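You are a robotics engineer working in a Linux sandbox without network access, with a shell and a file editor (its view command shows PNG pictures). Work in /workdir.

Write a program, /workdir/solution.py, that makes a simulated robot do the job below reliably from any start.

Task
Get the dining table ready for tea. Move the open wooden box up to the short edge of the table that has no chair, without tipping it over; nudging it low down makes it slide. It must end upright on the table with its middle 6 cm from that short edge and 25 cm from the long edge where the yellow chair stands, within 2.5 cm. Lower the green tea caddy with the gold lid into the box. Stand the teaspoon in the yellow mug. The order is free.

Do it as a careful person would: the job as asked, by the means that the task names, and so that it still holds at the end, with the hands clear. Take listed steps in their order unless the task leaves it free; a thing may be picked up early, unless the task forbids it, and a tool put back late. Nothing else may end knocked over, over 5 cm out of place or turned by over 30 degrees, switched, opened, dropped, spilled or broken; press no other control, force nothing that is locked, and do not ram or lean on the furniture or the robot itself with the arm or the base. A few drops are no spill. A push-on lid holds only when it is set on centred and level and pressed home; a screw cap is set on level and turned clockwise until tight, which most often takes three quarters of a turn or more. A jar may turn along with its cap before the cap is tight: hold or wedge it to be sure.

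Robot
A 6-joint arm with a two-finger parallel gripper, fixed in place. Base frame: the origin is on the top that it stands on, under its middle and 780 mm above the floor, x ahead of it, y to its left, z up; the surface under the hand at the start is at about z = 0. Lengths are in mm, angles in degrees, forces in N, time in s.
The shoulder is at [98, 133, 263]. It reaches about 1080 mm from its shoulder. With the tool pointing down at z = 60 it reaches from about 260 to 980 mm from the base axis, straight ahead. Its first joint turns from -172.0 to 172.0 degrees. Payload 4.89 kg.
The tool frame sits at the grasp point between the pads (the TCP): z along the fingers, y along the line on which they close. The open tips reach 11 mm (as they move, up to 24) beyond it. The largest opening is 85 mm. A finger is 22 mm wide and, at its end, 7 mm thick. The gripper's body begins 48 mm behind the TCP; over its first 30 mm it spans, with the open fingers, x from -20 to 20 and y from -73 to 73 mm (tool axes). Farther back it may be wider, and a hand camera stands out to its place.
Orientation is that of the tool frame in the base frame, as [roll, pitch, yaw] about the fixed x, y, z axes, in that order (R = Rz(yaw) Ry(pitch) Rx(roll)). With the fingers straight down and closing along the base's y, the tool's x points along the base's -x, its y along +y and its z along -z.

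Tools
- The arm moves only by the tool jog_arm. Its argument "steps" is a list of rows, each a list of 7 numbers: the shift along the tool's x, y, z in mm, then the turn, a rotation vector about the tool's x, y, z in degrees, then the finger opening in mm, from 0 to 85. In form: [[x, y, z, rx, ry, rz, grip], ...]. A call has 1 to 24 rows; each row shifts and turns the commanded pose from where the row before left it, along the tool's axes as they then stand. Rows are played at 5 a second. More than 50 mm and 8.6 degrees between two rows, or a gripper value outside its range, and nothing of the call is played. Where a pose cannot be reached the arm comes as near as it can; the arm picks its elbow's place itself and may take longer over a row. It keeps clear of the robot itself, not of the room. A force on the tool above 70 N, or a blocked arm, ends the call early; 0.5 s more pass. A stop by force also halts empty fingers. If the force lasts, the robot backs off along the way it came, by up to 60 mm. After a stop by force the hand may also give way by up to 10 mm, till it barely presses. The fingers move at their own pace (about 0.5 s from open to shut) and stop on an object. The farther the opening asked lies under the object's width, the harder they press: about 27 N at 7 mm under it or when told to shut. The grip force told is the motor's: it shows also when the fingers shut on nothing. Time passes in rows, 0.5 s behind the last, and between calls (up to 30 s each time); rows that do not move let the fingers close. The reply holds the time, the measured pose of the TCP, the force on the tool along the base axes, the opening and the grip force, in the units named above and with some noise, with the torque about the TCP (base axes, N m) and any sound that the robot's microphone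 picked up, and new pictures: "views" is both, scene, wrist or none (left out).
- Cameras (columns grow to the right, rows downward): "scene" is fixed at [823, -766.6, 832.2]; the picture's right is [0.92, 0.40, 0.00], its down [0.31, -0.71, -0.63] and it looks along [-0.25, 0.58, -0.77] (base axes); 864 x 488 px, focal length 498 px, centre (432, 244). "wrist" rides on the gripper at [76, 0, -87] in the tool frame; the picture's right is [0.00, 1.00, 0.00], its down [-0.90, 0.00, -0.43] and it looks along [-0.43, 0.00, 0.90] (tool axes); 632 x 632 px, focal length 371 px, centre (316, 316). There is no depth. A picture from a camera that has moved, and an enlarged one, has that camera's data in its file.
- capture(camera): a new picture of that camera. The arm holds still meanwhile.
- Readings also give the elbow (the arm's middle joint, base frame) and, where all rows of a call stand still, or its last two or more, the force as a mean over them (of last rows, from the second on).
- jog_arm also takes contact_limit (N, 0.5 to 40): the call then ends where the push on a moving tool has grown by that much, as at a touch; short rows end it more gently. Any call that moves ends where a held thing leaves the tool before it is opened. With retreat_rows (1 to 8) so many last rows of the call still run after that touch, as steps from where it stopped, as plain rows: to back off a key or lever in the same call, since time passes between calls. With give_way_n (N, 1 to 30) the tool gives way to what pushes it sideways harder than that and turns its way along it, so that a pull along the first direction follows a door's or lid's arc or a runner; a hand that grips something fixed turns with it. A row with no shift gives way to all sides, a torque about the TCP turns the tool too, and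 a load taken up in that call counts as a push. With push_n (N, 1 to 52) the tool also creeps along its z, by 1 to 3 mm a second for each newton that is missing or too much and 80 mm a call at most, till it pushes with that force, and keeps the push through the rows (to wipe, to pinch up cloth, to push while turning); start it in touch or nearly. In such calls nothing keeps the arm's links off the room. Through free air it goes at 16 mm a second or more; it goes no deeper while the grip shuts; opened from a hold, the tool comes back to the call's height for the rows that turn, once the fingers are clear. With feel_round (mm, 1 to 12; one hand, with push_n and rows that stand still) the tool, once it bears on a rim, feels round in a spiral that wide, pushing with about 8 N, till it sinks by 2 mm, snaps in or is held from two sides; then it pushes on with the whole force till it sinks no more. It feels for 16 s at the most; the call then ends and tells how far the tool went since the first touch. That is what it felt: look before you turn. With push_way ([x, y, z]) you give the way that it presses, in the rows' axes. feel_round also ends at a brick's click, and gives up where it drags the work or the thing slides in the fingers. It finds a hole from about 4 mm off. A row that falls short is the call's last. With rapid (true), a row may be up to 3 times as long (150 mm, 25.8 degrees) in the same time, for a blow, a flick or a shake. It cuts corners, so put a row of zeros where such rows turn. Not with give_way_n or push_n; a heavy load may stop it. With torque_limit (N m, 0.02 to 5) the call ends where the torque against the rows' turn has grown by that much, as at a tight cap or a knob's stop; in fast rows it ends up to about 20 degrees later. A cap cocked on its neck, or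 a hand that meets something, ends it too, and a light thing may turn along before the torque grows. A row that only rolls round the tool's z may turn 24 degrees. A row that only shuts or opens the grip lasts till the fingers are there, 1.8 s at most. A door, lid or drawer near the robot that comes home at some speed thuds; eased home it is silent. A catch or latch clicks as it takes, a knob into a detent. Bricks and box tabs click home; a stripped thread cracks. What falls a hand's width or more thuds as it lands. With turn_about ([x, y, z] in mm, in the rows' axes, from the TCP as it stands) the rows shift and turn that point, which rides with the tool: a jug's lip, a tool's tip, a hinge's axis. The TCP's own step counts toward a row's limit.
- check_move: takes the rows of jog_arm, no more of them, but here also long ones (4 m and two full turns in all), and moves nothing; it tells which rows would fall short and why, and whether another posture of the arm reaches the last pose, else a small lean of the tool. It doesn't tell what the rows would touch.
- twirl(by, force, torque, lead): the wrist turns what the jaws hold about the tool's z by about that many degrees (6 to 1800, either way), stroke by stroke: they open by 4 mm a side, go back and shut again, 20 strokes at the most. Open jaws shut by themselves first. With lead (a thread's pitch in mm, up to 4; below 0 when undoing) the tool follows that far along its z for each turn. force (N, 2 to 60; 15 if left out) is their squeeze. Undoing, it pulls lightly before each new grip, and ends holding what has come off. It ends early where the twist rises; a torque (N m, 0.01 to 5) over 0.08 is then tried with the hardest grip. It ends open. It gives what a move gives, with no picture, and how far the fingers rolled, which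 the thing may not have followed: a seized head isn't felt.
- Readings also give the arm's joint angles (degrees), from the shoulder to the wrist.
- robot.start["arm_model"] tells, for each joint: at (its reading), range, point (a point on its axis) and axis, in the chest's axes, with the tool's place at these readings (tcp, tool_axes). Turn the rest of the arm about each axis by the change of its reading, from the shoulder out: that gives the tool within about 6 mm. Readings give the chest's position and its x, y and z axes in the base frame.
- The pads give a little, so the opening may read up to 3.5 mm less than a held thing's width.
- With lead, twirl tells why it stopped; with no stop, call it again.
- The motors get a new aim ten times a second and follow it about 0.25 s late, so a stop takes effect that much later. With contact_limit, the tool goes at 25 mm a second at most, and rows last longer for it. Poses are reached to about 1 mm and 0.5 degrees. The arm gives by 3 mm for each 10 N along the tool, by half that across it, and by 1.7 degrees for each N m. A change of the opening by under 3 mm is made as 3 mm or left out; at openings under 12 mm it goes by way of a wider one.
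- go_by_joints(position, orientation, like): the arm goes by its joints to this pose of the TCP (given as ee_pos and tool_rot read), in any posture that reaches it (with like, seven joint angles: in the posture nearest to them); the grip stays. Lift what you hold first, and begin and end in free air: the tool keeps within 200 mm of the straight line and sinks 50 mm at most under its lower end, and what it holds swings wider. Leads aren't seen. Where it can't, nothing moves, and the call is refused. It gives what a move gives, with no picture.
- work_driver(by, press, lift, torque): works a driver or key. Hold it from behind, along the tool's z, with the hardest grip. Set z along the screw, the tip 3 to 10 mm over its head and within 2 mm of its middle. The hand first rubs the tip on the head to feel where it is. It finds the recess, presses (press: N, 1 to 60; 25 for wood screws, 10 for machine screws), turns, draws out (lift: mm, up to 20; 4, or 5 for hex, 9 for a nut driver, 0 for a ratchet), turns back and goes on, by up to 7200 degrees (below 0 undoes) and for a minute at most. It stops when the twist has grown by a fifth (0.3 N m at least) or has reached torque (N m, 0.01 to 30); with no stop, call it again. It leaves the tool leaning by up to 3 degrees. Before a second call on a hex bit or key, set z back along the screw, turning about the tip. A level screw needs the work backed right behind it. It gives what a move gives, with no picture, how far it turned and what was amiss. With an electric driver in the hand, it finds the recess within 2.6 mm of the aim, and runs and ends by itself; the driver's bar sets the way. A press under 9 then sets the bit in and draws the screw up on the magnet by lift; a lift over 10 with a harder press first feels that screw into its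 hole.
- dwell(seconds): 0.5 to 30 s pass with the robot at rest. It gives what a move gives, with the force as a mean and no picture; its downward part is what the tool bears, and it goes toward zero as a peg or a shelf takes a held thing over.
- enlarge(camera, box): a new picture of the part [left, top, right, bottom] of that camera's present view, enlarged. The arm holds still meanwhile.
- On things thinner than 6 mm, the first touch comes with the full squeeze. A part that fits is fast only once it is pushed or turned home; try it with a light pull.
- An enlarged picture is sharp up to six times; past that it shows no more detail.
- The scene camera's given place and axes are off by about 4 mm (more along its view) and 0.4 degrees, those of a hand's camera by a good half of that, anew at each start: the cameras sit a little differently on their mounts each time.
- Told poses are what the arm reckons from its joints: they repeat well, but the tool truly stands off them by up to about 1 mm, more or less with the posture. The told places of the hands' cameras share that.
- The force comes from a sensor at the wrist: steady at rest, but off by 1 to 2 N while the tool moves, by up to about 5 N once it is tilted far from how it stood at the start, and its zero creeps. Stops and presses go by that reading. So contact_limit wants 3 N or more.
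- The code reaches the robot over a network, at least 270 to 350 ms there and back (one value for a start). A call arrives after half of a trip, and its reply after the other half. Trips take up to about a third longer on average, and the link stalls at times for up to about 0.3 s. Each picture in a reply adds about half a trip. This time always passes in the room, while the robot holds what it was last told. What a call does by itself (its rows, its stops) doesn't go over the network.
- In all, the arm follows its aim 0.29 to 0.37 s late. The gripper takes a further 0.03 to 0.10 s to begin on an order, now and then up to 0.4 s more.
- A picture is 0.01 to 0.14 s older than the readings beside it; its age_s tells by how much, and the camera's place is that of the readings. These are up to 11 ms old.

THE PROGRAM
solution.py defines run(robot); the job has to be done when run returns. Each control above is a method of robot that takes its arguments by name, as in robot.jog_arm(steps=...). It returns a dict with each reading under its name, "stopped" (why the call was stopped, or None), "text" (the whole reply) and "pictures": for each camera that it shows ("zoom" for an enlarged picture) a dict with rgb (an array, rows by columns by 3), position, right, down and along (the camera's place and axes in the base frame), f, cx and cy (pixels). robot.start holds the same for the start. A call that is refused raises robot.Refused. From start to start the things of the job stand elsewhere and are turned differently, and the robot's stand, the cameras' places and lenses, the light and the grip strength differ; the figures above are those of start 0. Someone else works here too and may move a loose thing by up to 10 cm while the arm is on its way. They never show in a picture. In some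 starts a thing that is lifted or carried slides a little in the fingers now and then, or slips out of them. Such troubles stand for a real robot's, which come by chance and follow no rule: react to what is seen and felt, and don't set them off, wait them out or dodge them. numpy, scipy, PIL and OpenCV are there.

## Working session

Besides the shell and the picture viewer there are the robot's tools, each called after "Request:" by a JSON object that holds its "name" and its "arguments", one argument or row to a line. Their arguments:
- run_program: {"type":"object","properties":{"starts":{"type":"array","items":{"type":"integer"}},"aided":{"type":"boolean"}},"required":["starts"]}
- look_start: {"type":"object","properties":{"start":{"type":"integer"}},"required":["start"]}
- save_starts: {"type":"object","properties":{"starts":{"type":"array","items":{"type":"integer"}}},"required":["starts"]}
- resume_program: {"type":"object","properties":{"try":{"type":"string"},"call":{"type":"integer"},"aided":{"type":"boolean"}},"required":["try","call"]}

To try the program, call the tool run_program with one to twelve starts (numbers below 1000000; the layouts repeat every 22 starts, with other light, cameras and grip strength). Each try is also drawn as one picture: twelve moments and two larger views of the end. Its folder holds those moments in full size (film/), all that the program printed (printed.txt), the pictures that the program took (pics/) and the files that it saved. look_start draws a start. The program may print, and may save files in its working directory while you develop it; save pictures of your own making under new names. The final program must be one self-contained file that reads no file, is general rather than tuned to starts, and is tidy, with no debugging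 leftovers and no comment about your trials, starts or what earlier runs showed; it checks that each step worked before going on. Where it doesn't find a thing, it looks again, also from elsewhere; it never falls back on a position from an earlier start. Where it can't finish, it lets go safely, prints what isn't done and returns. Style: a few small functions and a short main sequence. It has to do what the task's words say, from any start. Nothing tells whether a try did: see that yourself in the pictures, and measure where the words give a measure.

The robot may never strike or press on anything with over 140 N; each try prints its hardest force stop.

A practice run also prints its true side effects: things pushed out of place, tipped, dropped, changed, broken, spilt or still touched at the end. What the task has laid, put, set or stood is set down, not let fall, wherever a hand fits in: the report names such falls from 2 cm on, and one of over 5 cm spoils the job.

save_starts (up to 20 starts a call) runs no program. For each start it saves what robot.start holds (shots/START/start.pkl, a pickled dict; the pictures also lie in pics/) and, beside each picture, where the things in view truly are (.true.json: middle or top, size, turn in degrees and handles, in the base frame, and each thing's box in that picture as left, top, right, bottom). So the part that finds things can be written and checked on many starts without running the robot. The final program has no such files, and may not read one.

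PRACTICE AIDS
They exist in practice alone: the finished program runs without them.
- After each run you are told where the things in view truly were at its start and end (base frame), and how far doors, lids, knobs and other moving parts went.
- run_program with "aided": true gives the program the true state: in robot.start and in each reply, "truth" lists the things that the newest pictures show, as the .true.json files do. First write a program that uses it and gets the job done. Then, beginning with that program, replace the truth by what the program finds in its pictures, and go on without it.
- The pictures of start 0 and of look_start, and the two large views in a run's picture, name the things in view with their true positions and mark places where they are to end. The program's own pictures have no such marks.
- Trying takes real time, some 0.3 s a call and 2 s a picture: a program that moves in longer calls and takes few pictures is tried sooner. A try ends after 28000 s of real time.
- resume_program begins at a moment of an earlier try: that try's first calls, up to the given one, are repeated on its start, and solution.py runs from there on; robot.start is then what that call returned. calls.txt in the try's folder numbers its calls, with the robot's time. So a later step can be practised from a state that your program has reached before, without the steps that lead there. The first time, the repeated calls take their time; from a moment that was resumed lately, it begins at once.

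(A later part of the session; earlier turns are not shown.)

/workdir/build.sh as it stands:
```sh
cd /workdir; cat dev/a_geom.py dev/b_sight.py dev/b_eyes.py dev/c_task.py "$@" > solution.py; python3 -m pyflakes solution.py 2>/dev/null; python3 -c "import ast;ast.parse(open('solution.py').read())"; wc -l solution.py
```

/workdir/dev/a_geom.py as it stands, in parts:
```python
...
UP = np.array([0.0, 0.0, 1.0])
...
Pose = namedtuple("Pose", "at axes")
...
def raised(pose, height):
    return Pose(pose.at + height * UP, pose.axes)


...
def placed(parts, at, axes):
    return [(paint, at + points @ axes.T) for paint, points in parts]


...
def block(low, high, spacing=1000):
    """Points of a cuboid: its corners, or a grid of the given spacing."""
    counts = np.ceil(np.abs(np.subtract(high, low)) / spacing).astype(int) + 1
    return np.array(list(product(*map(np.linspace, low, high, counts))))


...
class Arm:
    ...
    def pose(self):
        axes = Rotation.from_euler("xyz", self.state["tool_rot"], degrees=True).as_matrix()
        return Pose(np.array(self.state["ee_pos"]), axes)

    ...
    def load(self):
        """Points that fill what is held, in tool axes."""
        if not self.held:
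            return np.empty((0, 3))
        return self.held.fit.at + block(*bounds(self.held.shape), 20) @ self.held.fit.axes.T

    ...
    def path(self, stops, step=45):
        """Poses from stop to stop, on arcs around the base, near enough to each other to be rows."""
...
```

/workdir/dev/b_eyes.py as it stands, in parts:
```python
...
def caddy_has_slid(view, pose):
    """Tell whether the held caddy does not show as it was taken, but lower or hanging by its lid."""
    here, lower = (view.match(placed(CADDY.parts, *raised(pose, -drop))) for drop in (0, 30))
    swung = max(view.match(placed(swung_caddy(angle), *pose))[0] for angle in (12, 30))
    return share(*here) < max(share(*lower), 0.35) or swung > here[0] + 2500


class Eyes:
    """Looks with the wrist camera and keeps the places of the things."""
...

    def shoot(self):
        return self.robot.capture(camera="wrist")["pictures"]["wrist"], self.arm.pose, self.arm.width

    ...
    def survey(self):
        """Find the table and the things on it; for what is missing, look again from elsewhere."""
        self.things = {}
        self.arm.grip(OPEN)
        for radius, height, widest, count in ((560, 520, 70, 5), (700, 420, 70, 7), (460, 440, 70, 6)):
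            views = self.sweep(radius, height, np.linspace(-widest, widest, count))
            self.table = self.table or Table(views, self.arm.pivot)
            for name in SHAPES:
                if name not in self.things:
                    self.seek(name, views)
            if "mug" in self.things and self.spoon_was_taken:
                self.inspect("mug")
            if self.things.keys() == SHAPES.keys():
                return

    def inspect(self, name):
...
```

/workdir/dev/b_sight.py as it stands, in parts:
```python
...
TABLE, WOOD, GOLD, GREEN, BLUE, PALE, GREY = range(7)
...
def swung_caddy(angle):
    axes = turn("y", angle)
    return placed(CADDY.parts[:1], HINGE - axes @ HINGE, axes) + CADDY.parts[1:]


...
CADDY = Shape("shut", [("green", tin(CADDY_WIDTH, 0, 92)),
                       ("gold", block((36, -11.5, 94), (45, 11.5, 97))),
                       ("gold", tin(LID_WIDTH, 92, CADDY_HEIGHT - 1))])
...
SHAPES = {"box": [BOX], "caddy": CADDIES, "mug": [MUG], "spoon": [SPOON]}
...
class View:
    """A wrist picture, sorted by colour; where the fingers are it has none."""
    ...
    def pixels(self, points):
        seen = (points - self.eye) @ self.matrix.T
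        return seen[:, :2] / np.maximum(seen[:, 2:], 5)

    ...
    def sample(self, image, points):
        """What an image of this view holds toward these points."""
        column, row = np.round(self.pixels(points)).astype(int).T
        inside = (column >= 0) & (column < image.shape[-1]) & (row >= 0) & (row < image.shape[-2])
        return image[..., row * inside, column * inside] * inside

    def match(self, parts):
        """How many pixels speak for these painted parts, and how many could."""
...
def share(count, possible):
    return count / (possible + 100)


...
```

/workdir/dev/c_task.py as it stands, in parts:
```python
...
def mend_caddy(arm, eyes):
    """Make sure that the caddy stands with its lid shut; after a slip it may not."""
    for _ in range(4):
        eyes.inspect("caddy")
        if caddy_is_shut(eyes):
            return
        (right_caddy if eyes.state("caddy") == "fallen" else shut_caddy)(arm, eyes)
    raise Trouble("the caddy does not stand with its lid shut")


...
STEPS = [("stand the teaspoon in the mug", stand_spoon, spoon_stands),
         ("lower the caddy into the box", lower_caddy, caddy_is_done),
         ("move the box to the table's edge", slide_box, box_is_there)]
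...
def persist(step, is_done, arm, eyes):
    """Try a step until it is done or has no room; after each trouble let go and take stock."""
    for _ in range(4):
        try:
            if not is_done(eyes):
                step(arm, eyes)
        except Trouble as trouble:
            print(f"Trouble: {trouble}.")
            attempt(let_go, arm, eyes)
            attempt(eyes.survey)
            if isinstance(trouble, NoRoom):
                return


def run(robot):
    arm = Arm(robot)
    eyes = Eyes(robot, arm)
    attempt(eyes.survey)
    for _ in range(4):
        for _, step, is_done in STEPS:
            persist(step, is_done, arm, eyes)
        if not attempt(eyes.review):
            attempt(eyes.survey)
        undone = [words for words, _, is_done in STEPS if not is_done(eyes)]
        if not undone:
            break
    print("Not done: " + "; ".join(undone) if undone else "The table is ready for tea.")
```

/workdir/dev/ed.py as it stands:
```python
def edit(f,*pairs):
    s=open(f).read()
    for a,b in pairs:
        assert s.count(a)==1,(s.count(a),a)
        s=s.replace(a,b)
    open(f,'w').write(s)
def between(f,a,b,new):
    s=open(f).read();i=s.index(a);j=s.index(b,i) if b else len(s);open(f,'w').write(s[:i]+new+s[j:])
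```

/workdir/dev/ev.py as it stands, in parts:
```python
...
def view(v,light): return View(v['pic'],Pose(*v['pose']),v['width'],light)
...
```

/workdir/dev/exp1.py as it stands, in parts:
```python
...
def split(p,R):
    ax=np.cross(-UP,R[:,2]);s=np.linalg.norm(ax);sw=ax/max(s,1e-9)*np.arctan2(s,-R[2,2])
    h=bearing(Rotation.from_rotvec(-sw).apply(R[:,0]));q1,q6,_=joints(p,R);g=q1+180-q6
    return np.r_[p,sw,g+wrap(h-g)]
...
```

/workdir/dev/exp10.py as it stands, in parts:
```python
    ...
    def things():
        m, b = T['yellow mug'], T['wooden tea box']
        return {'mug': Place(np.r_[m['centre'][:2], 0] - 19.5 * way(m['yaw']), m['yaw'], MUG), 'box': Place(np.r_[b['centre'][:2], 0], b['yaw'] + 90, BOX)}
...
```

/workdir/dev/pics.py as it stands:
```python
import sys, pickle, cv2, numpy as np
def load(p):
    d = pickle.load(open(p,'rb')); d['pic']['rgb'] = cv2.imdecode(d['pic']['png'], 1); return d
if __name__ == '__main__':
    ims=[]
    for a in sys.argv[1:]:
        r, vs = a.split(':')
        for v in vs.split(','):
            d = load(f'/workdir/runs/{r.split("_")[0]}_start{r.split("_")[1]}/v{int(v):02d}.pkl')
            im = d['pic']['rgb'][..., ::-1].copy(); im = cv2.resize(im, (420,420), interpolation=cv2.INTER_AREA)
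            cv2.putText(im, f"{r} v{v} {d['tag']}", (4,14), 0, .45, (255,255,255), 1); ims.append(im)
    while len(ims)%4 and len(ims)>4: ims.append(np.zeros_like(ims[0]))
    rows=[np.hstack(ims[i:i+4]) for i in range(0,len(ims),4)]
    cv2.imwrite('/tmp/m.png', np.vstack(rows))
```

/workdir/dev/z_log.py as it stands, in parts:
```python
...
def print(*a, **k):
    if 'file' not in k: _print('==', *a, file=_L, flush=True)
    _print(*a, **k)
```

```bash
cd /workdir && ls runs | tail -15 && ls runs/*_start3005 && cat runs/*_start3005/printed.txt | head -20 && sed -n 1,75p runs/*_start3005/calls.txt | cut -c1-220; cat dev/held.py dev/held2.py dev/held3.py; cat dev/z_log.py
```

```text
046_start2021
047_start2001
048_start2001
049_start3000
049_start3001
049_start3002
049_start3003
049_start3004
049_start3005
049_start3006
049_start3007
049_start3008
049_start3009
049_start3010
049_start3013
calls.txt
film
film.png
pics
printed.txt
solution.py
Trouble: the spoon slipped out of the fingers.
Trouble: the spoon slipped out of the fingers.
Trouble: the box is not where it was.
Trouble: the caddy slipped out of the fingers.
Trouble: the box is nowhere to be seen.
Trouble: the box is nowhere to be seen.
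Trouble: the box is nowhere to be seen.
Trouble: the box is nowhere to be seen.
Trouble: the box is nowhere to be seen.
Trouble: the box is nowhere to be seen.
Trouble: the box is nowhere to be seen.
Trouble: the box is nowhere to be seen.
Trouble: the box is nowhere to be seen.
Trouble: the box is nowhere to be seen.
Trouble: the box is nowhere to be seen.
Trouble: the box is nowhere to be seen.
Trouble: the box is nowhere to be seen.
Trouble: the box is nowhere to be seen.
Trouble: the box is nowhere to be seen.
Trouble: the box is nowhere to be seen.
1 4.1 s jog_arm
2 4.4 s capture
3 7.7 s jog_arm
4 8.0 s capture
5 11.4 s jog_arm
6 11.7 s capture
7 15.0 s jog_arm
8 15.3 s capture
9 18.7 s jog_arm
10 19.0 s capture
11 31.9 s jog_arm
12 33.9 s jog_arm
13 34.2 s capture
14 36.4 s jog_arm
15 41.1 s jog_arm
16 41.4 s capture
17 43.5 s jog_arm
18 48.5 s jog_arm
19 49.0 s capture
20 52.2 s jog_arm
21 53.6 s jog_arm
22 55.2 s jog_arm
23 56.9 s jog_arm
24 60.0 s jog_arm
25 61.6 s jog_arm
26 63.0 s jog_arm
27 64.7 s jog_arm
28 70.3 s jog_arm
29 70.6 s capture
30 74.0 s jog_arm
31 74.3 s capture
32 77.6 s jog_arm
33 77.9 s capture
34 81.3 s jog_arm
35 81.6 s capture
36 84.9 s jog_arm
37 85.2 s capture
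38 97.0 s jog_arm
39 99.0 s jog_arm
40 99.3 s capture
41 101.7 s jog_arm
42 102.0 s capture
43 104.3 s jog_arm
44 109.3 s jog_arm
45 109.6 s capture
46 111.7 s jog_arm
47 116.7 s jog_arm
48 117.0 s capture
49 120.2 s jog_arm
50 121.6 s jog_arm
51 123.2 s jog_arm
52 125.0 s jog_arm
53 126.6 s jog_arm
54 128.6 s jog_arm
55 130.3 s jog_arm
56 136.1 s jog_arm
57 138.1 s jog_arm
58 138.4 s capture
59 141.8 s jog_arm
60 142.1 s capture
61 145.4 s jog_arm
62 145.7 s capture
63 149.1 s jog_arm
64 149.4 s capture
65 152.7 s jog_arm
66 153.0 s capture
67 164.6 s jog_arm
68 166.5 s jog_arm
69 166.8 s capture
70 169.1 s jog_arm
71 169.4 s capture
72 171.7 s jog_arm
73 176.8 s jog_arm
74 177.1 s capture
75 179.1 s jog_arm
import sys, glob, pickle, json, os, cv2, numpy as np
exec(''.join(open(f'dev/{f}.py').read() for f in ('a_geom','b_sight','b_eyes','c_task')))
from pics import load
def cases():
    for run in sorted(glob.glob('runs/03[5-9]*')+glob.glob('runs/04*')):
        files = sorted(glob.glob(run + '/v*.pkl'), key=lambda f: int(f.split('/v')[-1][:-4]))
        if len(files) < 6: continue
        first = [load(f) for f in files[:5]]
        cal = calibrate([d['pic'] for d in first], Pose(*first[-1]['pose']))
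        for f in files[5:]:
            d = pickle.load(open(f, 'rb'))
            if not d.get('held') or d['held'][:2] != ('caddy','shut'): prev=f; continue
            d=load(f); at,axes=d['pose']; fit=Pose(*d['held'][2]); pose=Pose(at+axes@fit.at,axes@fit.axes)
            t=d['truth']['green tea caddy']
            p=load(prev)
            yield dict(id=run[5:].replace('start','')+':'+f.split('/v')[-1][:-4],pic=d['pic'],tool=d['pose'],width=d['width'],cal=cal,pose=tuple(pose),
                       drop=pose.at[2]+48-t['centre'][2],tilt=t['tilt'],tab=round(fit.axes[0,0]),prev=(p['pic'],p['pose'],p['width']))
def shot(f):
    j=json.load(open(f[:-4]+'.json')); pic={k:(np.array(v) if isinstance(v,list) else v) for k,v in j.items()}
    pic['rgb']=cv2.imread(f)[...,::-1].copy()
    y=pic['right']; z=-0.43*pic['down']+0.90*pic['along']; z/=np.linalg.norm(z); axes=np.array([np.cross(y,z),y,z]).T
    return pic,Pose(pic['position']-axes@[76,0,-87],axes)
if __name__=='__main__':
    C=list(cases())
    R='runs/049_start3005/pics/%03d_wrist.png'
    S=[shot(R%n) for n in (2,5,7,10,12)]; cal=calibrate([s[0] for s in S],S[-1][1])
    for n in (130,133,135):
        pic,tool=shot(R%n); p=shot(R%126)
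        C.append(dict(id=f'3005:{n}',pic=pic,tool=tuple(tool),width=74,cal=cal,pose=(tool.at-71*UP,turn('z',bearing(tool.axes[:,0]))),drop=60,tilt=30,tab=1,prev=(p[0],tuple(p[1]),85)))
    for c in C:
        for p in (c['pic'],c['prev'][0]):
            if 'rgb' in p: p['png']=cv2.imencode('.jpg',p.pop('rgb'),[1,98])[1]
    pickle.dump(C,open('/tmp/held.pkl','wb')); print(len(C))
exec(open('dev/held.py').read().split("if __name__")[0])
C=pickle.load(open('/tmp/held.pkl','rb')); rows=[]
for c in C:
    c['pic']['rgb']=cv2.imdecode(c['pic']['png'],1)
    v=View(c['pic'],Pose(*c['tool']),c['width'],c['cal']); pose=Pose(*c['pose'])
    if pose.at[2]<85: continue
    here,lower=(v.match(placed(CADDY.parts,*raised(pose,-d))) for d in (0,30))
    body=v.match([placed(CADDY.parts,*pose)[0]]+[('any',p) for _,p in placed(CADDY.parts,*pose)[1:]])
    rows.append((c['id'],round(c['drop']),c['tilt'],c['tab'],round(share(*here),2),round(share(*lower),2),round(share(*body),2),bool(caddy_has_slid(v,pose))))
good=[r for r in rows if r[1]<12 and r[2]<6]
print(len(good),'good; here',np.percentile([r[4] for r in good],[0,2,10,50,100]),'body',np.percentile([r[6] for r in good],[0,2,10,50,100]))
for r in sorted(good,key=lambda r:r[4])[:6]: print('g',*r)
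for r in rows:
    if r not in good: print(*r)
exec(open('dev/held.py').read().split("if __name__")[0])
C=pickle.load(open('/tmp/held.pkl','rb')); rows=[]; ims=[]
for c in C:
    c['pic']['rgb']=cv2.imdecode(c['pic']['png'],1)
    v=View(c['pic'],Pose(*c['tool']),c['width'],c['cal']); pose=Pose(*c['pose'])
    if pose.at[2]<85: continue
    parts=placed(CADDY.parts,*pose); here=v.match(parts)
    m=np.zeros((632,632),np.uint8)
    for _,p in parts: fill(m,v.pixels(p),1)
    m=cv2.erode(m,np.ones((15,15)))
    tot=(v.colours*m).sum(axis=(1,2)); tot/=tot.sum()
    # outline of the lid
    lid=parts[-1][1]
    bad=not(c['drop']<12 and c['tilt']<6)
    rows.append((c['id'],bad,c['tab'],c['width'],round(share(*here),2),round(tot[TABLE],3),round(tot[GREEN],3),round(tot[WOOD],2)))
    if bad or c['id'] in('039_77:43','040_88:28','040_94:16'):
        im=c['pic']['rgb'][...,::-1].copy()
        for _,p in parts: cv2.polylines(im,[cv2.convexHull(np.int32(v.pixels(p)))],True,(255,0,255),2)
        im=cv2.resize(im[150:600],(380,270),interpolation=cv2.INTER_AREA); cv2.putText(im,c['id'],(4,14),0,.5,(255,255,255),1); ims.append(im)
good=[r for r in rows if not r[1]]
for i,n in enumerate(('width','here','table','green','wood')): print(n,np.percentile([r[3+i] for r in good],[0,2,10,50,90,98,100]).round(3))
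for r in rows:
    if r[1]: print(*r)
while len(ims)%4: ims.append(ims[0]*0)
cv2.imwrite('/tmp/m.png',np.vstack([np.hstack(ims[i:i+4]) for i in range(0,len(ims),4)]))


import pickle, sys
_L = open('log.txt', 'w')
_n = [0]
_T = {}
def _log(*a): print(*a, file=_L, flush=True)
def _dev_shoot(self):
    r = self.robot.capture(camera='wrist'); _n[0] += 1
    if not _T: _T.update({t['name']: t for t in self.robot.start.get('truth', [])})
    old = dict(_T); _T.update({t['name']: t for t in r.get('truth', [])})
    ch = [f"[{k.split()[-1]} {t['centre']} y{t.get('yaw')} t{t.get('tilt')}]" for k, t in _T.items() if k in old and 'centre' in t and np.abs(np.subtract(t['centre'], old[k]['centre'])).max() > 2]
    pic = dict(r['pictures']['wrist']); rgb = pic.pop('rgb'); pic['png'] = cv2.imencode('.jpg', rgb, [1, 98])[1]
    f = sys._getframe(1); tags = []
    while f and f.f_code.co_name != 'run':
        tags.append(f.f_code.co_name + (' ' + str(f.f_locals['name']) if f.f_code.co_name in ('inspect', 'stayed') else '')); f = f.f_back
    tags = [t for t in tags if t not in ('look', 'sweep', 'attempt', 'new')]
    h = self.arm.held
    pickle.dump(dict(pic=pic, truth=dict(_T), tag=(tags + [''])[0], pose=tuple(self.arm.pose), width=self.arm.width, held=h and (h.name, h.shape.state, tuple(h.fit)), known={k: (v.at, v.yaw, v.shape.state) for k, v in self.things.items()}), open(f'v{_n[0]:02d}.pkl', 'wb'))
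    _log(f"v{_n[0]:02d}", '<'.join(tags[:1] + tags[-1:]), round(self.arm.state['clock']), np.round(self.arm.state['ee_pos']).astype(int), self.arm.width, *ch)
    return r['pictures']['wrist'], self.arm.pose, self.arm.width
Eyes.shoot = _dev_shoot
def _wrap(owner, name, fmt):
    old = owner[name] if isinstance(owner, dict) else getattr(owner, name)
    def new(*a, **k):
        r = old(*a, **k); _log('   ', name, fmt(a, k, r)); return r
    if isinstance(owner, dict): owner[name] = new
    else: setattr(owner, name, new)
_p = lambda p: p and f"{p.at[:2].round(1)} {wrap(p.yaw):.1f} {p.shape.state}"
_wrap(globals(), 'find', lambda a, k, r: f"{a[0]} {_p(r)} {r and round(share(*support(a[1], r)), 2)}")
_wrap(Eyes, 'stayed', lambda a, k, r: f"{r} {_p(a[0].things[a[1]])}")
_wrap(globals(), 'floor_pattern', lambda a, k, r: f"{r:.3f}")
_wrap(Arm, 'feel', lambda a, k, r: f"{r} left {(a[0].pose.at - a[-1].at).round(1)} F{a[0].state['contact_force']} w{a[0].width}")
_attempt = attempt
def attempt(step, *a):
    r = _attempt(step, *a); return r
_play = Arm.play
def _dev_play(self, poses, **k):
    try:
        return _play(self, poses, **k)
    finally:
        for line in self.state['text'].splitlines():
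            if 'reach' in line or 'sound' in line or 'heard' in line:
                _log('   !!', line[-150:], np.round(self.state['ee_pos']), np.round(self.state['tool_rot']), np.round(self.state['joint angles']), 'aim', poses[-1].at.round(), poses[-1].axes[:, 2].round(2), poses[-1].axes[:, 0].round(2))
Arm.play = _dev_play
_print = print
def print(*a, **k):
    if 'file' not in k: _print('==', *a, file=_L, flush=True)
    _print(*a, **k)
```

```bash
cd /workdir && cat > dev/held4.py <<'E'
exec(open('dev/held.py').read().split("if __name__")[0])
C=pickle.load(open('/tmp/held.pkl','rb')); rows=[]
for c in C:
    c['pic']['rgb']=cv2.imdecode(c['pic']['png'],1)
    v=View(c['pic'],Pose(*c['tool']),c['width'],c['cal']); pose=Pose(*c['pose'])
    if pose.at[2]<85: continue
    parts=placed(CADDY.parts,*pose); here=v.match(parts)
    lid=parts[-1][1]
    out=[]
    for paint in ('gold','glaze'):
      for drop in (20,35):
        m=v.match([(paint,lid),('any',lid-drop*UP)])
        out.append(round(share(*m),2))
    out.append(int(m[1]))
    bad=not(c['drop']<12 and c['tilt']<6)
    rows.append((c['id'],bad,c['tab'],c['width'],round(c['drop']),c['tilt'],round(share(*here),2),*out))
good=[r for r in rows if not r[1]]
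for i,n in enumerate(('width','drop','tilt','here','gold20','gold35','glaze20','glaze35','n')): print(n,np.percentile([r[3+i] for r in good],[0,2,10,50,90,98,100]).round(3))
for r in rows:
    if r[1]: print(*r)
E
python dev/held4.py
```

```text
width [74.8   74.8   74.8   75.3   75.73  76.206 76.8  ]
drop [0.   0.   0.   1.   2.   3.02 5.  ]
tilt [0.   0.   0.   0.   1.   1.04 4.  ]
here [0.56 0.6  0.71 0.77 0.85 0.86 0.9 ]
gold20 [0.22  0.339 0.4   0.595 0.771 0.9   0.93 ]
gold35 [0.39 0.41 0.73 0.84 0.94 0.97 0.98]
glaze20 [0.3   0.399 0.46  0.635 0.812 0.92  0.94 ]
glaze35 [0.51  0.54  0.779 0.86  0.96  0.98  0.99 ]
n [ 8551.    9144.96 10187.1  12210.   13611.7  14256.18 14533.  ]
037_70:20 True 1 74.8 5 6 0.73 0.51 0.87 0.57 0.88 10777
039_82:16 True 1 75.7 67 34 0.26 -0.31 -0.09 -0.24 -0.0 12932
040_98:25 True -1 75.1 30 38 0.83 0.12 0.73 0.19 0.75 14160
041_101:28 True 1 75.6 45 34 0.37 -0.46 0.05 -0.35 0.19 12838
041_105:16 True 1 75.6 40 40 0.6 -0.27 0.58 -0.21 0.6 13109
041_110:16 True 1 75.6 33 38 0.33 -0.8 0.05 -0.78 0.14 14416
3005:130 True 1 74 60 30 0.36 -0.39 0.08 -0.31 0.22 11912
3005:133 True 1 74 60 30 0.41 -0.28 -0.0 -0.21 0.09 11894
3005:135 True 1 74 60 30 0.47 0.1 0.12 0.19 0.22 11924
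```

```bash
cd /workdir && for r in runs/03[3-9]* runs/04*; do if grep -q "caddy" $r/printed.txt 2>/dev/null; then echo "$r: $(grep -i 'caddy' $r/printed.txt | head -4 | tr '\n' '|' | cut -c1-230)"; fi; done; ls -d runs/03[3-9]* runs/04* | wc -l; for r in runs/03[3-9]* runs/04*; do if [ -f $r/log.txt ] && grep -q "caddy has slid\|caddy slipped" $r/log.txt; then echo "--- $r"; grep -B4 "caddy has slid\|caddy slipped" $r/log.txt | cut -c1-170; fi; done
```

```text
runs/039_start77: Trouble: there is no room to take the caddy.|
runs/039_start82: Trouble: the caddy has slid in the fingers.|Trouble: the caddy slipped out of the fingers.|Trouble: the caddy slipped out of the fingers.|
runs/039_start87: Trouble: there is no room to lower the caddy into the box.|
runs/040_start88: Trouble: the caddy slipped out of the fingers.|
runs/040_start98: Trouble: the caddy has slid in the fingers.|
runs/041_start101: Trouble: the caddy has slid in the fingers.|
runs/041_start105: Trouble: the caddy has slid in the fingers.|
runs/041_start109: Trouble: there is no room to lower the caddy into the box.|
runs/041_start110: Trouble: the caddy has slid in the fingers.|Trouble: the caddy slipped out of the fingers.|
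runs/042_start1011: Trouble: there is no room to lower the caddy into the box.|Trouble: the caddy slipped out of the fingers.|Trouble: the caddy has slid in the fingers.|Trouble: the caddy has slid in the fingers.|
runs/043_start1013: Trouble: the caddy slipped out of the fingers.|Trouble: the caddy slipped out of the fingers.|
runs/044_start404040: Trouble: the caddy has slid in the fingers.|
runs/044_start73305: Trouble: the caddy slipped out of the fingers.|Trouble: the caddy has slid in the fingers.|
runs/044_start861207: Trouble: the caddy has slid in the fingers.|
runs/045_start2001: Trouble: there is no room to lower the caddy into the box.|Trouble: there is no room to lower the caddy into the box.|Trouble: there is no room to lower the caddy into the box.|Trouble: there is no room to lower the caddy into the
runs/046_start2019: Trouble: the caddy has slid in the fingers.|
runs/047_start2001: Trouble: there is no room to lower the caddy into the box.|
runs/048_start2001: Trouble: there is no room to lower the caddy into the box.|
runs/049_start3005: Trouble: the caddy slipped out of the fingers.|Not done: lower the caddy into the box; move the box to the table's edge|
runs/049_start3013: Trouble: there is no room to lower the caddy into the box.|
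129
--- runs/039_start82
v15 stayed caddy<persist 97 [ 261 -614   77] 85.0
    stayed True [ 262.7 -614.7] 111.3 shut
    feel False left [0.6 0.1 0.8] F[0.4, 0.3, 0.1] w85.0
v16 lower_caddy<persist 104 [ 263 -613  177] 75.7 [caddy [284.0, -641.0, 85.0] y-162.0 t34] [lid [264.0, -616.0, 163.0] yNone tNone]
== Trouble: the caddy has slid in the fingers.
== Trouble: the caddy slipped out of the fingers.
--
    stayed True [ 335.9 -582.2] 141.1 shut
    feel False left [ 0.2  0.4 -0.3] F[-0.4, 0.0, 0.6] w85.0
v28 lower_caddy<persist 192 [ 335 -581  176] 75.7 [caddy [337.0, -581.0, 150.0] y-129.0 t0] [lid [336.0, -581.0, 203.0] yNone tNone]
   !! heard: click [ 504. -496.  179.] [-180.   -0.  138.] [-60.  31.   0.  90. 121.  90. -17.] aim [ 614. -399.  182.] [ 0.  0. -1.] [-0.7   0.71  0.  ]
== Trouble: the caddy slipped out of the fingers.
--- runs/040_start88
    stayed True [ 474.5 -333.3] 37.4 shut
    feel False left [ 0.5 -0.2  0.4] F[0.0, 0.3, 0.6] w85.1
v16 lower_caddy<persist 114 [ 475 -333  176] 75.5 [caddy [473.0, -334.0, 151.0] y128.0 t0] [lid [473.0, -334.0, 204.0] yNone tNone]
   !! heard: thud [ 548. -442.  180.] [-180.   -0.   97.] [-54.  30.   0.  92. 122.  90.  29.] aim [ 587. -518.  182.] [ 0.  0. -1.] [-0.71  0.71  0.  ]
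== Trouble: the caddy slipped out of the fingers.
--- runs/040_start98
v24 stayed caddy<persist 173 [ 308 -540   77] 85.2
    stayed True [ 307.6 -540.2] -20.5 shut
    feel False left [ 0.6 -0.4  0.3] F[-0.7, -0.6, 0.0] w85.2
v25 lower_caddy<persist 181 [ 307 -540  176] 75.1 [caddy [268.0, -528.0, 122.0] y69.0 t38] [lid [306.0, -540.0, 186.0] yNone tNone]
== Trouble: the caddy has slid in the fingers.
--- runs/041_start101
v27 stayed caddy<persist 202 [ 430 -500   77] 85.1
    stayed True [ 430.1 -499.7] 34.4 shut
    feel False left [ 0.5 -0.1  0. ] F[0.1, 0.6, 0.5] w85.1
v28 lower_caddy<persist 209 [ 430 -499  176] 75.6 [caddy [402.0, -519.0, 107.0] y124.0 t34] [lid [430.0, -500.0, 173.0] yNone tNone]
== Trouble: the caddy has slid in the fingers.
--- runs/041_start105
v15 stayed caddy<persist 108 [ 295 -564   76] 85.2
    stayed True [ 294.8 -564.9] 152.5 shut
    feel False left [ 0.1 -0.4  0.4] F[-0.2, -0.2, 0.3] w85.2
v16 lower_caddy<persist 115 [ 294 -565  176] 75.6 [caddy [329.0, -583.0, 112.0] y-118.0 t40] [lid [293.0, -565.0, 178.0] yNone tNone]
== Trouble: the caddy has slid in the fingers.
--- runs/041_start110
v15 stayed caddy<persist 105 [ 470 -335   76] 85.1
    stayed True [ 469.8 -334.7] 38.1 shut
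    feel False left [-0.2  0.3  0.6] F[0.3, -0.3, 0.3] w85.1
v16 lower_caddy<persist 112 [ 470 -334  176] 75.6 [caddy [442.0, -357.0, 118.0] y128.0 t38] [lid [472.0, -333.0, 182.0] yNone tNone]
== Trouble: the caddy has slid in the fingers.
--
    stayed True [ 442.  -354.8] 38.3 shut
    feel False left [ 0.4 -0.2 -0.2] F[0.1, 0.2, 0.2] w85.1
v28 lower_caddy<persist 219 [ 442 -355  175] 74.9 [caddy [445.0, -353.0, 150.0] y128.0 t0] [lid [445.0, -353.0, 203.0] yNone tNone]
   !! heard: thud [ 531. -453.  179.] [-180.   -0.   95.] [-56.  30.   0.  93. 122.  90.  29.] aim [ 591. -522.  182.] [ 0.  0. -1.] [-0.71  0.71  0.  ]
== Trouble: the caddy slipped out of the fingers.
```

```bash
cd /workdir && cat > dev/held5.py <<'E'
exec(open('dev/held.py').read().split("if __name__")[0])
C=pickle.load(open('/tmp/held.pkl','rb')); rows=[]
for c in C:
    c['pic']['rgb']=cv2.imdecode(c['pic']['png'],1)
    v=View(c['pic'],Pose(*c['tool']),c['width'],c['cal']); pose=Pose(*c['pose'])
    if pose.at[2]<85: continue
    parts=placed(CADDY.parts,*pose); lid=parts[-1][1]
    m=share(*v.match([('gold',lid),('any',lid-20*UP)]))
    bad=not(c['drop']<12 and c['tilt']<6)
    im=c['pic']['rgb'][...,::-1].copy()
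    for p in (lid,lid-20*UP): cv2.polylines(im,[cv2.convexHull(np.int32(v.pixels(p)))],True,(255,0,255),1)
    im=cv2.resize(im[250:632,60:572],(340,254),interpolation=cv2.INTER_AREA); cv2.putText(im,f"{c['id']} {m:.2f} {'BAD' if bad else ''}",(4,14),0,.5,(255,255,255),1)
    rows.append((m,bad,im,c['id']))
rows.sort(key=lambda r:r[0])
print([(r[3],round(r[0],2)) for r in rows if not r[1]][:12])
ims=[r[2] for r in rows if not r[1]][:4]+[r[2] for r in rows if r[1]][3:7]
cv2.imwrite('/tmp/m.png',np.vstack([np.hstack(ims[i:i+4]) for i in range(0,len(ims),4)]))
E
python dev/held5.py
```

```text
[('040_92:17', np.float64(0.22)), ('040_97:20', np.float64(0.29)), ('037_72:17', np.float64(0.34)), ('047_2001:38', np.float64(0.35)), ('041_109:44', np.float64(0.37)), ('040_88:29', np.float64(0.37)), ('039_86:20', np.float64(0.37)), ('040_94:17', np.float64(0.38)), ('048_2001:108', np.float64(0.4)), ('041_102:17', np.float64(0.4)), ('037_74:26', np.float64(0.4)), ('040_96:18', np.float64(0.41))]
```

View /tmp/m.png

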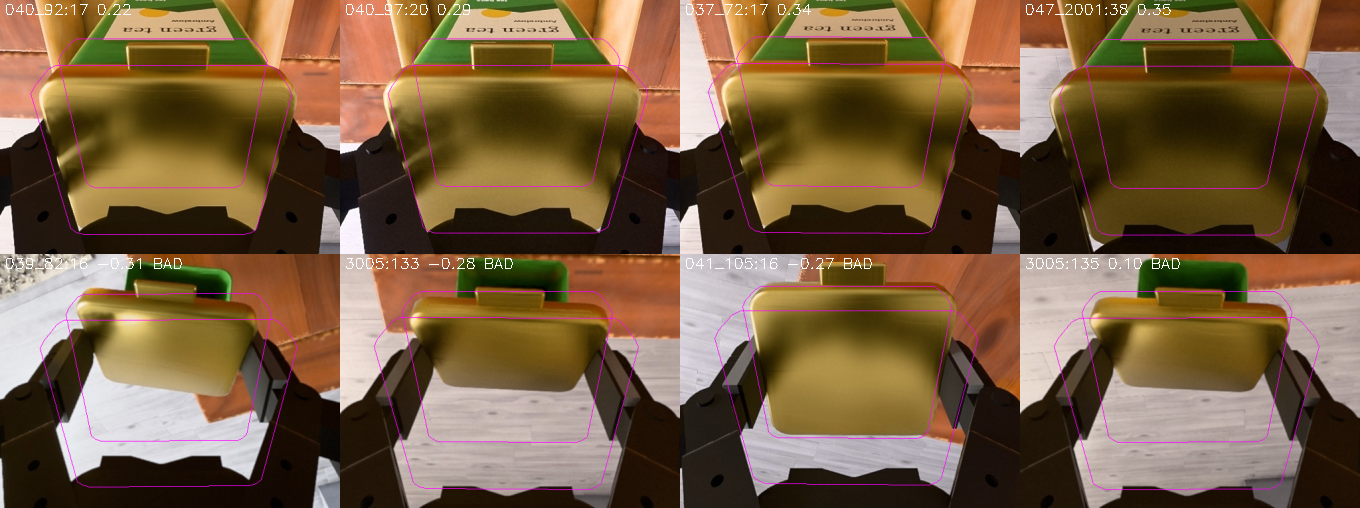

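```bash
cd /workdir && cat > dev/held6.py <<'E'
exec(open('dev/held.py').read().split("if __name__")[0])
C=pickle.load(open('/tmp/held.pkl','rb')); rows=[]
for c in C:
    c['pic']['rgb']=cv2.imdecode(c['pic']['png'],1)
    tool=Pose(*c['tool'])
    v=View(c['pic'],tool,c['width'],c['cal']); pose=Pose(*c['pose'])
    if pose.at[2]<85: continue
    out=[]
    for x0,x1 in ((-5,10),(-20,0),(-30,-15)):
        pts=tool.at+block((x0,-26,-30),(x1,26,-30),1.5)@tool.axes.T
        col=v.sample(v.colours,pts).sum(axis=1); n=col.sum()/len(pts); col/=col.sum()+1e-9
        out+= [round(float(n),2),round(float(col[GOLD]+col[PALE]+col[WOOD]+col[GREEN]),2),round(float(col[GOLD]+col[PALE]),2)]
    bad=not(c['drop']<12 and c['tilt']<6)
    rows.append((c['id'],bad,*out))
good=[r for r in rows if not r[1]]
for i in range(9): print(('n','any','gold')[i%3],np.percentile([r[2+i] for r in good],[0,2,10,50,90,100]).round(3))
for r in rows:
    if r[1]: print(*r)
E
python dev/held6.py
```

```text
n [0.85 0.88 0.91 0.91 0.91 1.  ]
any [0.47  0.568 0.998 1.    1.    1.   ]
gold [0.47  0.568 0.998 1.    1.    1.   ]
n [0.2   0.2   0.2   0.265 0.27  0.27 ]
any [0.27  0.349 0.983 1.    1.    1.   ]
gold [0.27  0.349 0.983 1.    1.    1.   ]
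n [0. 0. 0. 0. 0. 0.]
any [0. 0. 0. 0. 0. 0.]
gold [0. 0. 0. 0. 0. 0.]
037_70:20 True 0.91 1.0 1.0 0.2 1.0 1.0 0.0 0.0 0.0
039_82:16 True 0.91 0.0 0.0 0.27 0.0 0.0 0.0 0.0 0.0
040_98:25 True 0.91 1.0 0.97 0.27 1.0 0.91 0.0 0.0 0.0
041_101:28 True 0.91 0.35 0.34 0.2 0.51 0.49 0.0 0.0 0.0
041_105:16 True 0.89 0.99 0.99 0.2 0.97 0.97 0.0 0.0 0.0
041_110:16 True 0.91 0.31 0.31 0.27 0.22 0.22 0.0 0.0 0.0
3005:130 True 0.91 0.33 0.33 0.2 0.36 0.35 0.0 0.0 0.0
3005:133 True 0.91 0.0 0.0 0.2 0.0 0.0 0.0 0.0 0.0
3005:135 True 0.91 0.0 0.0 0.2 0.0 0.0 0.0 0.0 0.0
```

```bash
cd /workdir && grep -l "nowhere" runs/03[3-9]*/printed.txt runs/04*/printed.txt; cat > /tmp/e.py <<'E'
import sys; sys.path.insert(0,'dev')
from ed import edit
edit('dev/b_eyes.py',
('''    here, lower = (view.match(placed(CADDY.parts, *raised(pose, -drop))) for drop in (0, 30))
    swung = max(view.match(placed(swung_caddy(angle), *pose))[0] for angle in (12, 30))
    return share(*here) < max(share(*lower), 0.35) or swung > here[0] + 2500
''','''    here, lower = (view.match(placed(CADDY.parts, *raised(pose, -drop))) for drop in (0, 30))
    swung = max(view.match(placed(swung_caddy(angle), *pose))[0] for angle in (12, 30))
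    lid = placed(CADDY.parts, *pose)[-1][1]
    by_the_palm = view.match([("gold", lid), ("any", lid - 20 * UP)])[0]
    return share(*here) < max(share(*lower), 0.5) or swung > here[0] + 2500 or by_the_palm < 0
'''),
('''            if self.things.keys() == SHAPES.keys():
                return
''','''            if self.found_all():
                return
'''),
('''    def shoot(self):
''','''    def found_all(self):
        return self.things.keys() == SHAPES.keys()

    def shoot(self):
'''))
edit('dev/c_task.py',
('''    """Try a step until it is done or has no room; after each trouble let go and take stock."""''',
 '''    """Try a step while there is a chance; after each trouble let go and take stock."""'''),
('''            if isinstance(trouble, NoRoom):
                return
''','''            if isinstance(trouble, NoRoom) or not eyes.found_all():
                return
'''),
('''    for _ in range(4):
        for _, step, is_done in STEPS:''','''    for lap in range(4):
        for _, step, is_done in STEPS:'''),
('''        if not undone:
            break''','''        if not undone or (lap > 0 and not eyes.found_all()):
            break'''))
E
python /tmp/e.py && sh build.sh && python dev/held2.py && python - <<'E'
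exec(open('dev/held.py').read().split("if __name__")[0])
C=pickle.load(open('/tmp/held.pkl','rb')); fp=0;n=0
for c in C:
    c['pic']['rgb']=cv2.imdecode(c['pic']['png'],1)
    v=View(c['pic'],Pose(*c['tool']),c['width'],c['cal']); pose=Pose(*c['pose'])
    if pose.at[2]<85 or not(c['drop']<12 and c['tilt']<7): continue
    n+=1; fp+=caddy_has_slid(v,pose)
print(n,fp)
E
```

```text
runs/048_start2001/printed.txt
runs/049_start3005/printed.txt
1116 solution.py
100 good; here [0.56 0.6  0.71 0.77 0.9 ] body [-0.04    0.2692  0.38    0.52    0.94  ]
g 039_77:43 0 0 -1 0.56 0.52 -0.04 False
g 040_88:28 1 0 1 0.6 0.49 0.44 False
g 040_94:16 2 0 1 0.6 0.52 0.37 False
g 037_72:16 1 0 1 0.61 0.54 0.35 False
g 041_110:28 1 0 1 0.61 0.5 0.38 False
g 041_110:40 1 0 1 0.62 0.48 0.27 False
037_70:20 5 6 1 0.73 0.63 0.25 False
039_82:16 67 34 1 0.26 0.28 0.04 True
040_98:25 30 38 -1 0.83 0.85 0.67 True
041_101:28 45 34 1 0.37 0.52 -0.27 True
041_105:16 40 40 1 0.6 0.7 -0.21 True
041_110:16 33 38 1 0.33 0.46 -0.37 True
3005:130 60 30 1 0.36 0.3 0.2 True
3005:133 60 30 1 0.41 0.36 0.13 True
3005:135 60 30 1 0.47 0.42 0.24 TrueTraceback (most recent call last):
  File "<stdin>", line 1, in <module>
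  File "<string>", line 3, in <module>
ImportError: cannot import name 'load' from 'pics' (unknown location)
```

```bash
cd /workdir && PYTHONPATH=dev python -P - <<'E'
exec(open('dev/held.py').read().split("if __name__")[0])
C=pickle.load(open('/tmp/held.pkl','rb')); fp=0;n=0
for c in C:
    c['pic']['rgb']=cv2.imdecode(c['pic']['png'],1)
    v=View(c['pic'],Pose(*c['tool']),c['width'],c['cal']); pose=Pose(*c['pose'])
    if pose.at[2]<85 or not(c['drop']<12 and c['tilt']<7): continue
    n+=1; fp+=caddy_has_slid(v,pose)
print(n,fp)
E
cp solution.py final_v3.py; awk 'length>110' solution.py | wc -l; grep -n "capture" runs/049_start3005/calls.txt | sed -n 40,56p; sed -n 118,136p runs/049_start3005/calls.txt
```

```text
0
122:122 277.7 s capture
124:124 281.3 s capture
127:127 296.8 s capture
130:130 304.9 s capture
132:132 308.4 s capture
134:134 311.9 s capture
136:136 315.3 s capture
138:138 318.8 s capture
140:140 322.2 s capture
142:142 325.7 s capture
145:145 335.3 s capture
148:148 343.6 s capture
150:150 346.8 s capture
152:152 349.9 s capture
154:154 353.1 s capture
156:156 356.2 s capture
158:158 359.2 s capture
118 270.4 s capture
119 273.7 s jog_arm
120 274.0 s capture
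121 277.4 s jog_arm
122 277.7 s capture
123 281.0 s jog_arm
124 281.3 s capture
125 294.5 s jog_arm
126 296.5 s jog_arm
127 296.8 s capture
128 303.3 s jog_arm
129 304.6 s jog_arm
130 304.9 s capture
131 308.1 s jog_arm
132 308.4 s capture
133 311.5 s jog_arm
134 311.9 s capture
135 315.0 s jog_arm
136 315.3 s captureTraceback (most recent call last):
  File "<stdin>", line 1, in <module>
  File "<string>", line 1, in <module>
ModuleNotFoundError: No module named 'cv2'
```

```bash
cd /workdir && cat > dev/held7.py <<'E'
exec(open('dev/held.py').read().split("if __name__")[0])
C=pickle.load(open('/tmp/held.pkl','rb')); fp=0;n=0
for c in C:
    c['pic']['rgb']=cv2.imdecode(c['pic']['png'],1)
    v=View(c['pic'],Pose(*c['tool']),c['width'],c['cal']); pose=Pose(*c['pose'])
    if pose.at[2]<85 or not(c['drop']<12 and c['tilt']<7): continue
    n+=1; fp+=caddy_has_slid(v,pose)
print(n,fp)
E
python dev/held7.py; ls runs/049_start3005/pics | grep png | awk -F_ '$1<=135' | tr '\n' ' '; echo; sed -n 76,116p runs/049_start3005/calls.txt | tr '\n' ';'
```

```text
101 0
000_scene.png 000_wrist.png 002_wrist.png 005_wrist.png 007_wrist.png 010_wrist.png 012_wrist.png 016_wrist.png 020_wrist.png 024_wrist.png 037_wrist.png 039_wrist.png 042_wrist.png 044_wrist.png 047_wrist.png 051_wrist.png 053_wrist.png 057_wrist.png 061_wrist.png 074_wrist.png 076_wrist.png 079_wrist.png 081_wrist.png 083_wrist.png 087_wrist.png 089_wrist.png 093_wrist.png 096_wrist.png 105_wrist.png 108_wrist.png 114_wrist.png 117_wrist.png 119_wrist.png 122_wrist.png 126_wrist.png 130_wrist.png 133_wrist.png 135_wrist.png 
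76 184.2 s jog_arm;77 184.4 s capture;78 187.5 s jog_arm;79 188.8 s jog_arm;80 190.4 s jog_arm;81 192.2 s jog_arm;82 198.1 s jog_arm;83 199.8 s jog_arm;84 200.2 s capture;85 202.2 s jog_arm;86 206.9 s jog_arm;87 207.3 s capture;88 210.8 s jog_arm;89 212.4 s jog_arm;90 215.0 s jog_arm;91 217.8 s jog_arm;92 218.1 s capture;93 223.4 s jog_arm;94 223.7 s capture;95 226.5 s jog_arm;96 226.8 s capture;97 230.0 s jog_arm;98 234.0 s jog_arm;99 234.3 s capture;100 236.4 s jog_arm;101 240.1 s jog_arm;102 240.4 s capture;103 242.6 s jog_arm;104 244.2 s jog_arm;105 246.9 s jog_arm;106 247.2 s capture;107 251.6 s jog_arm;108 251.9 s capture;109 255.0 s jog_arm;110 255.3 s capture;111 259.1 s jog_arm;112 260.6 s jog_arm;113 262.0 s jog_arm;114 263.4 s jog_arm;115 266.4 s jog_arm;116 266.7 s capture;
```

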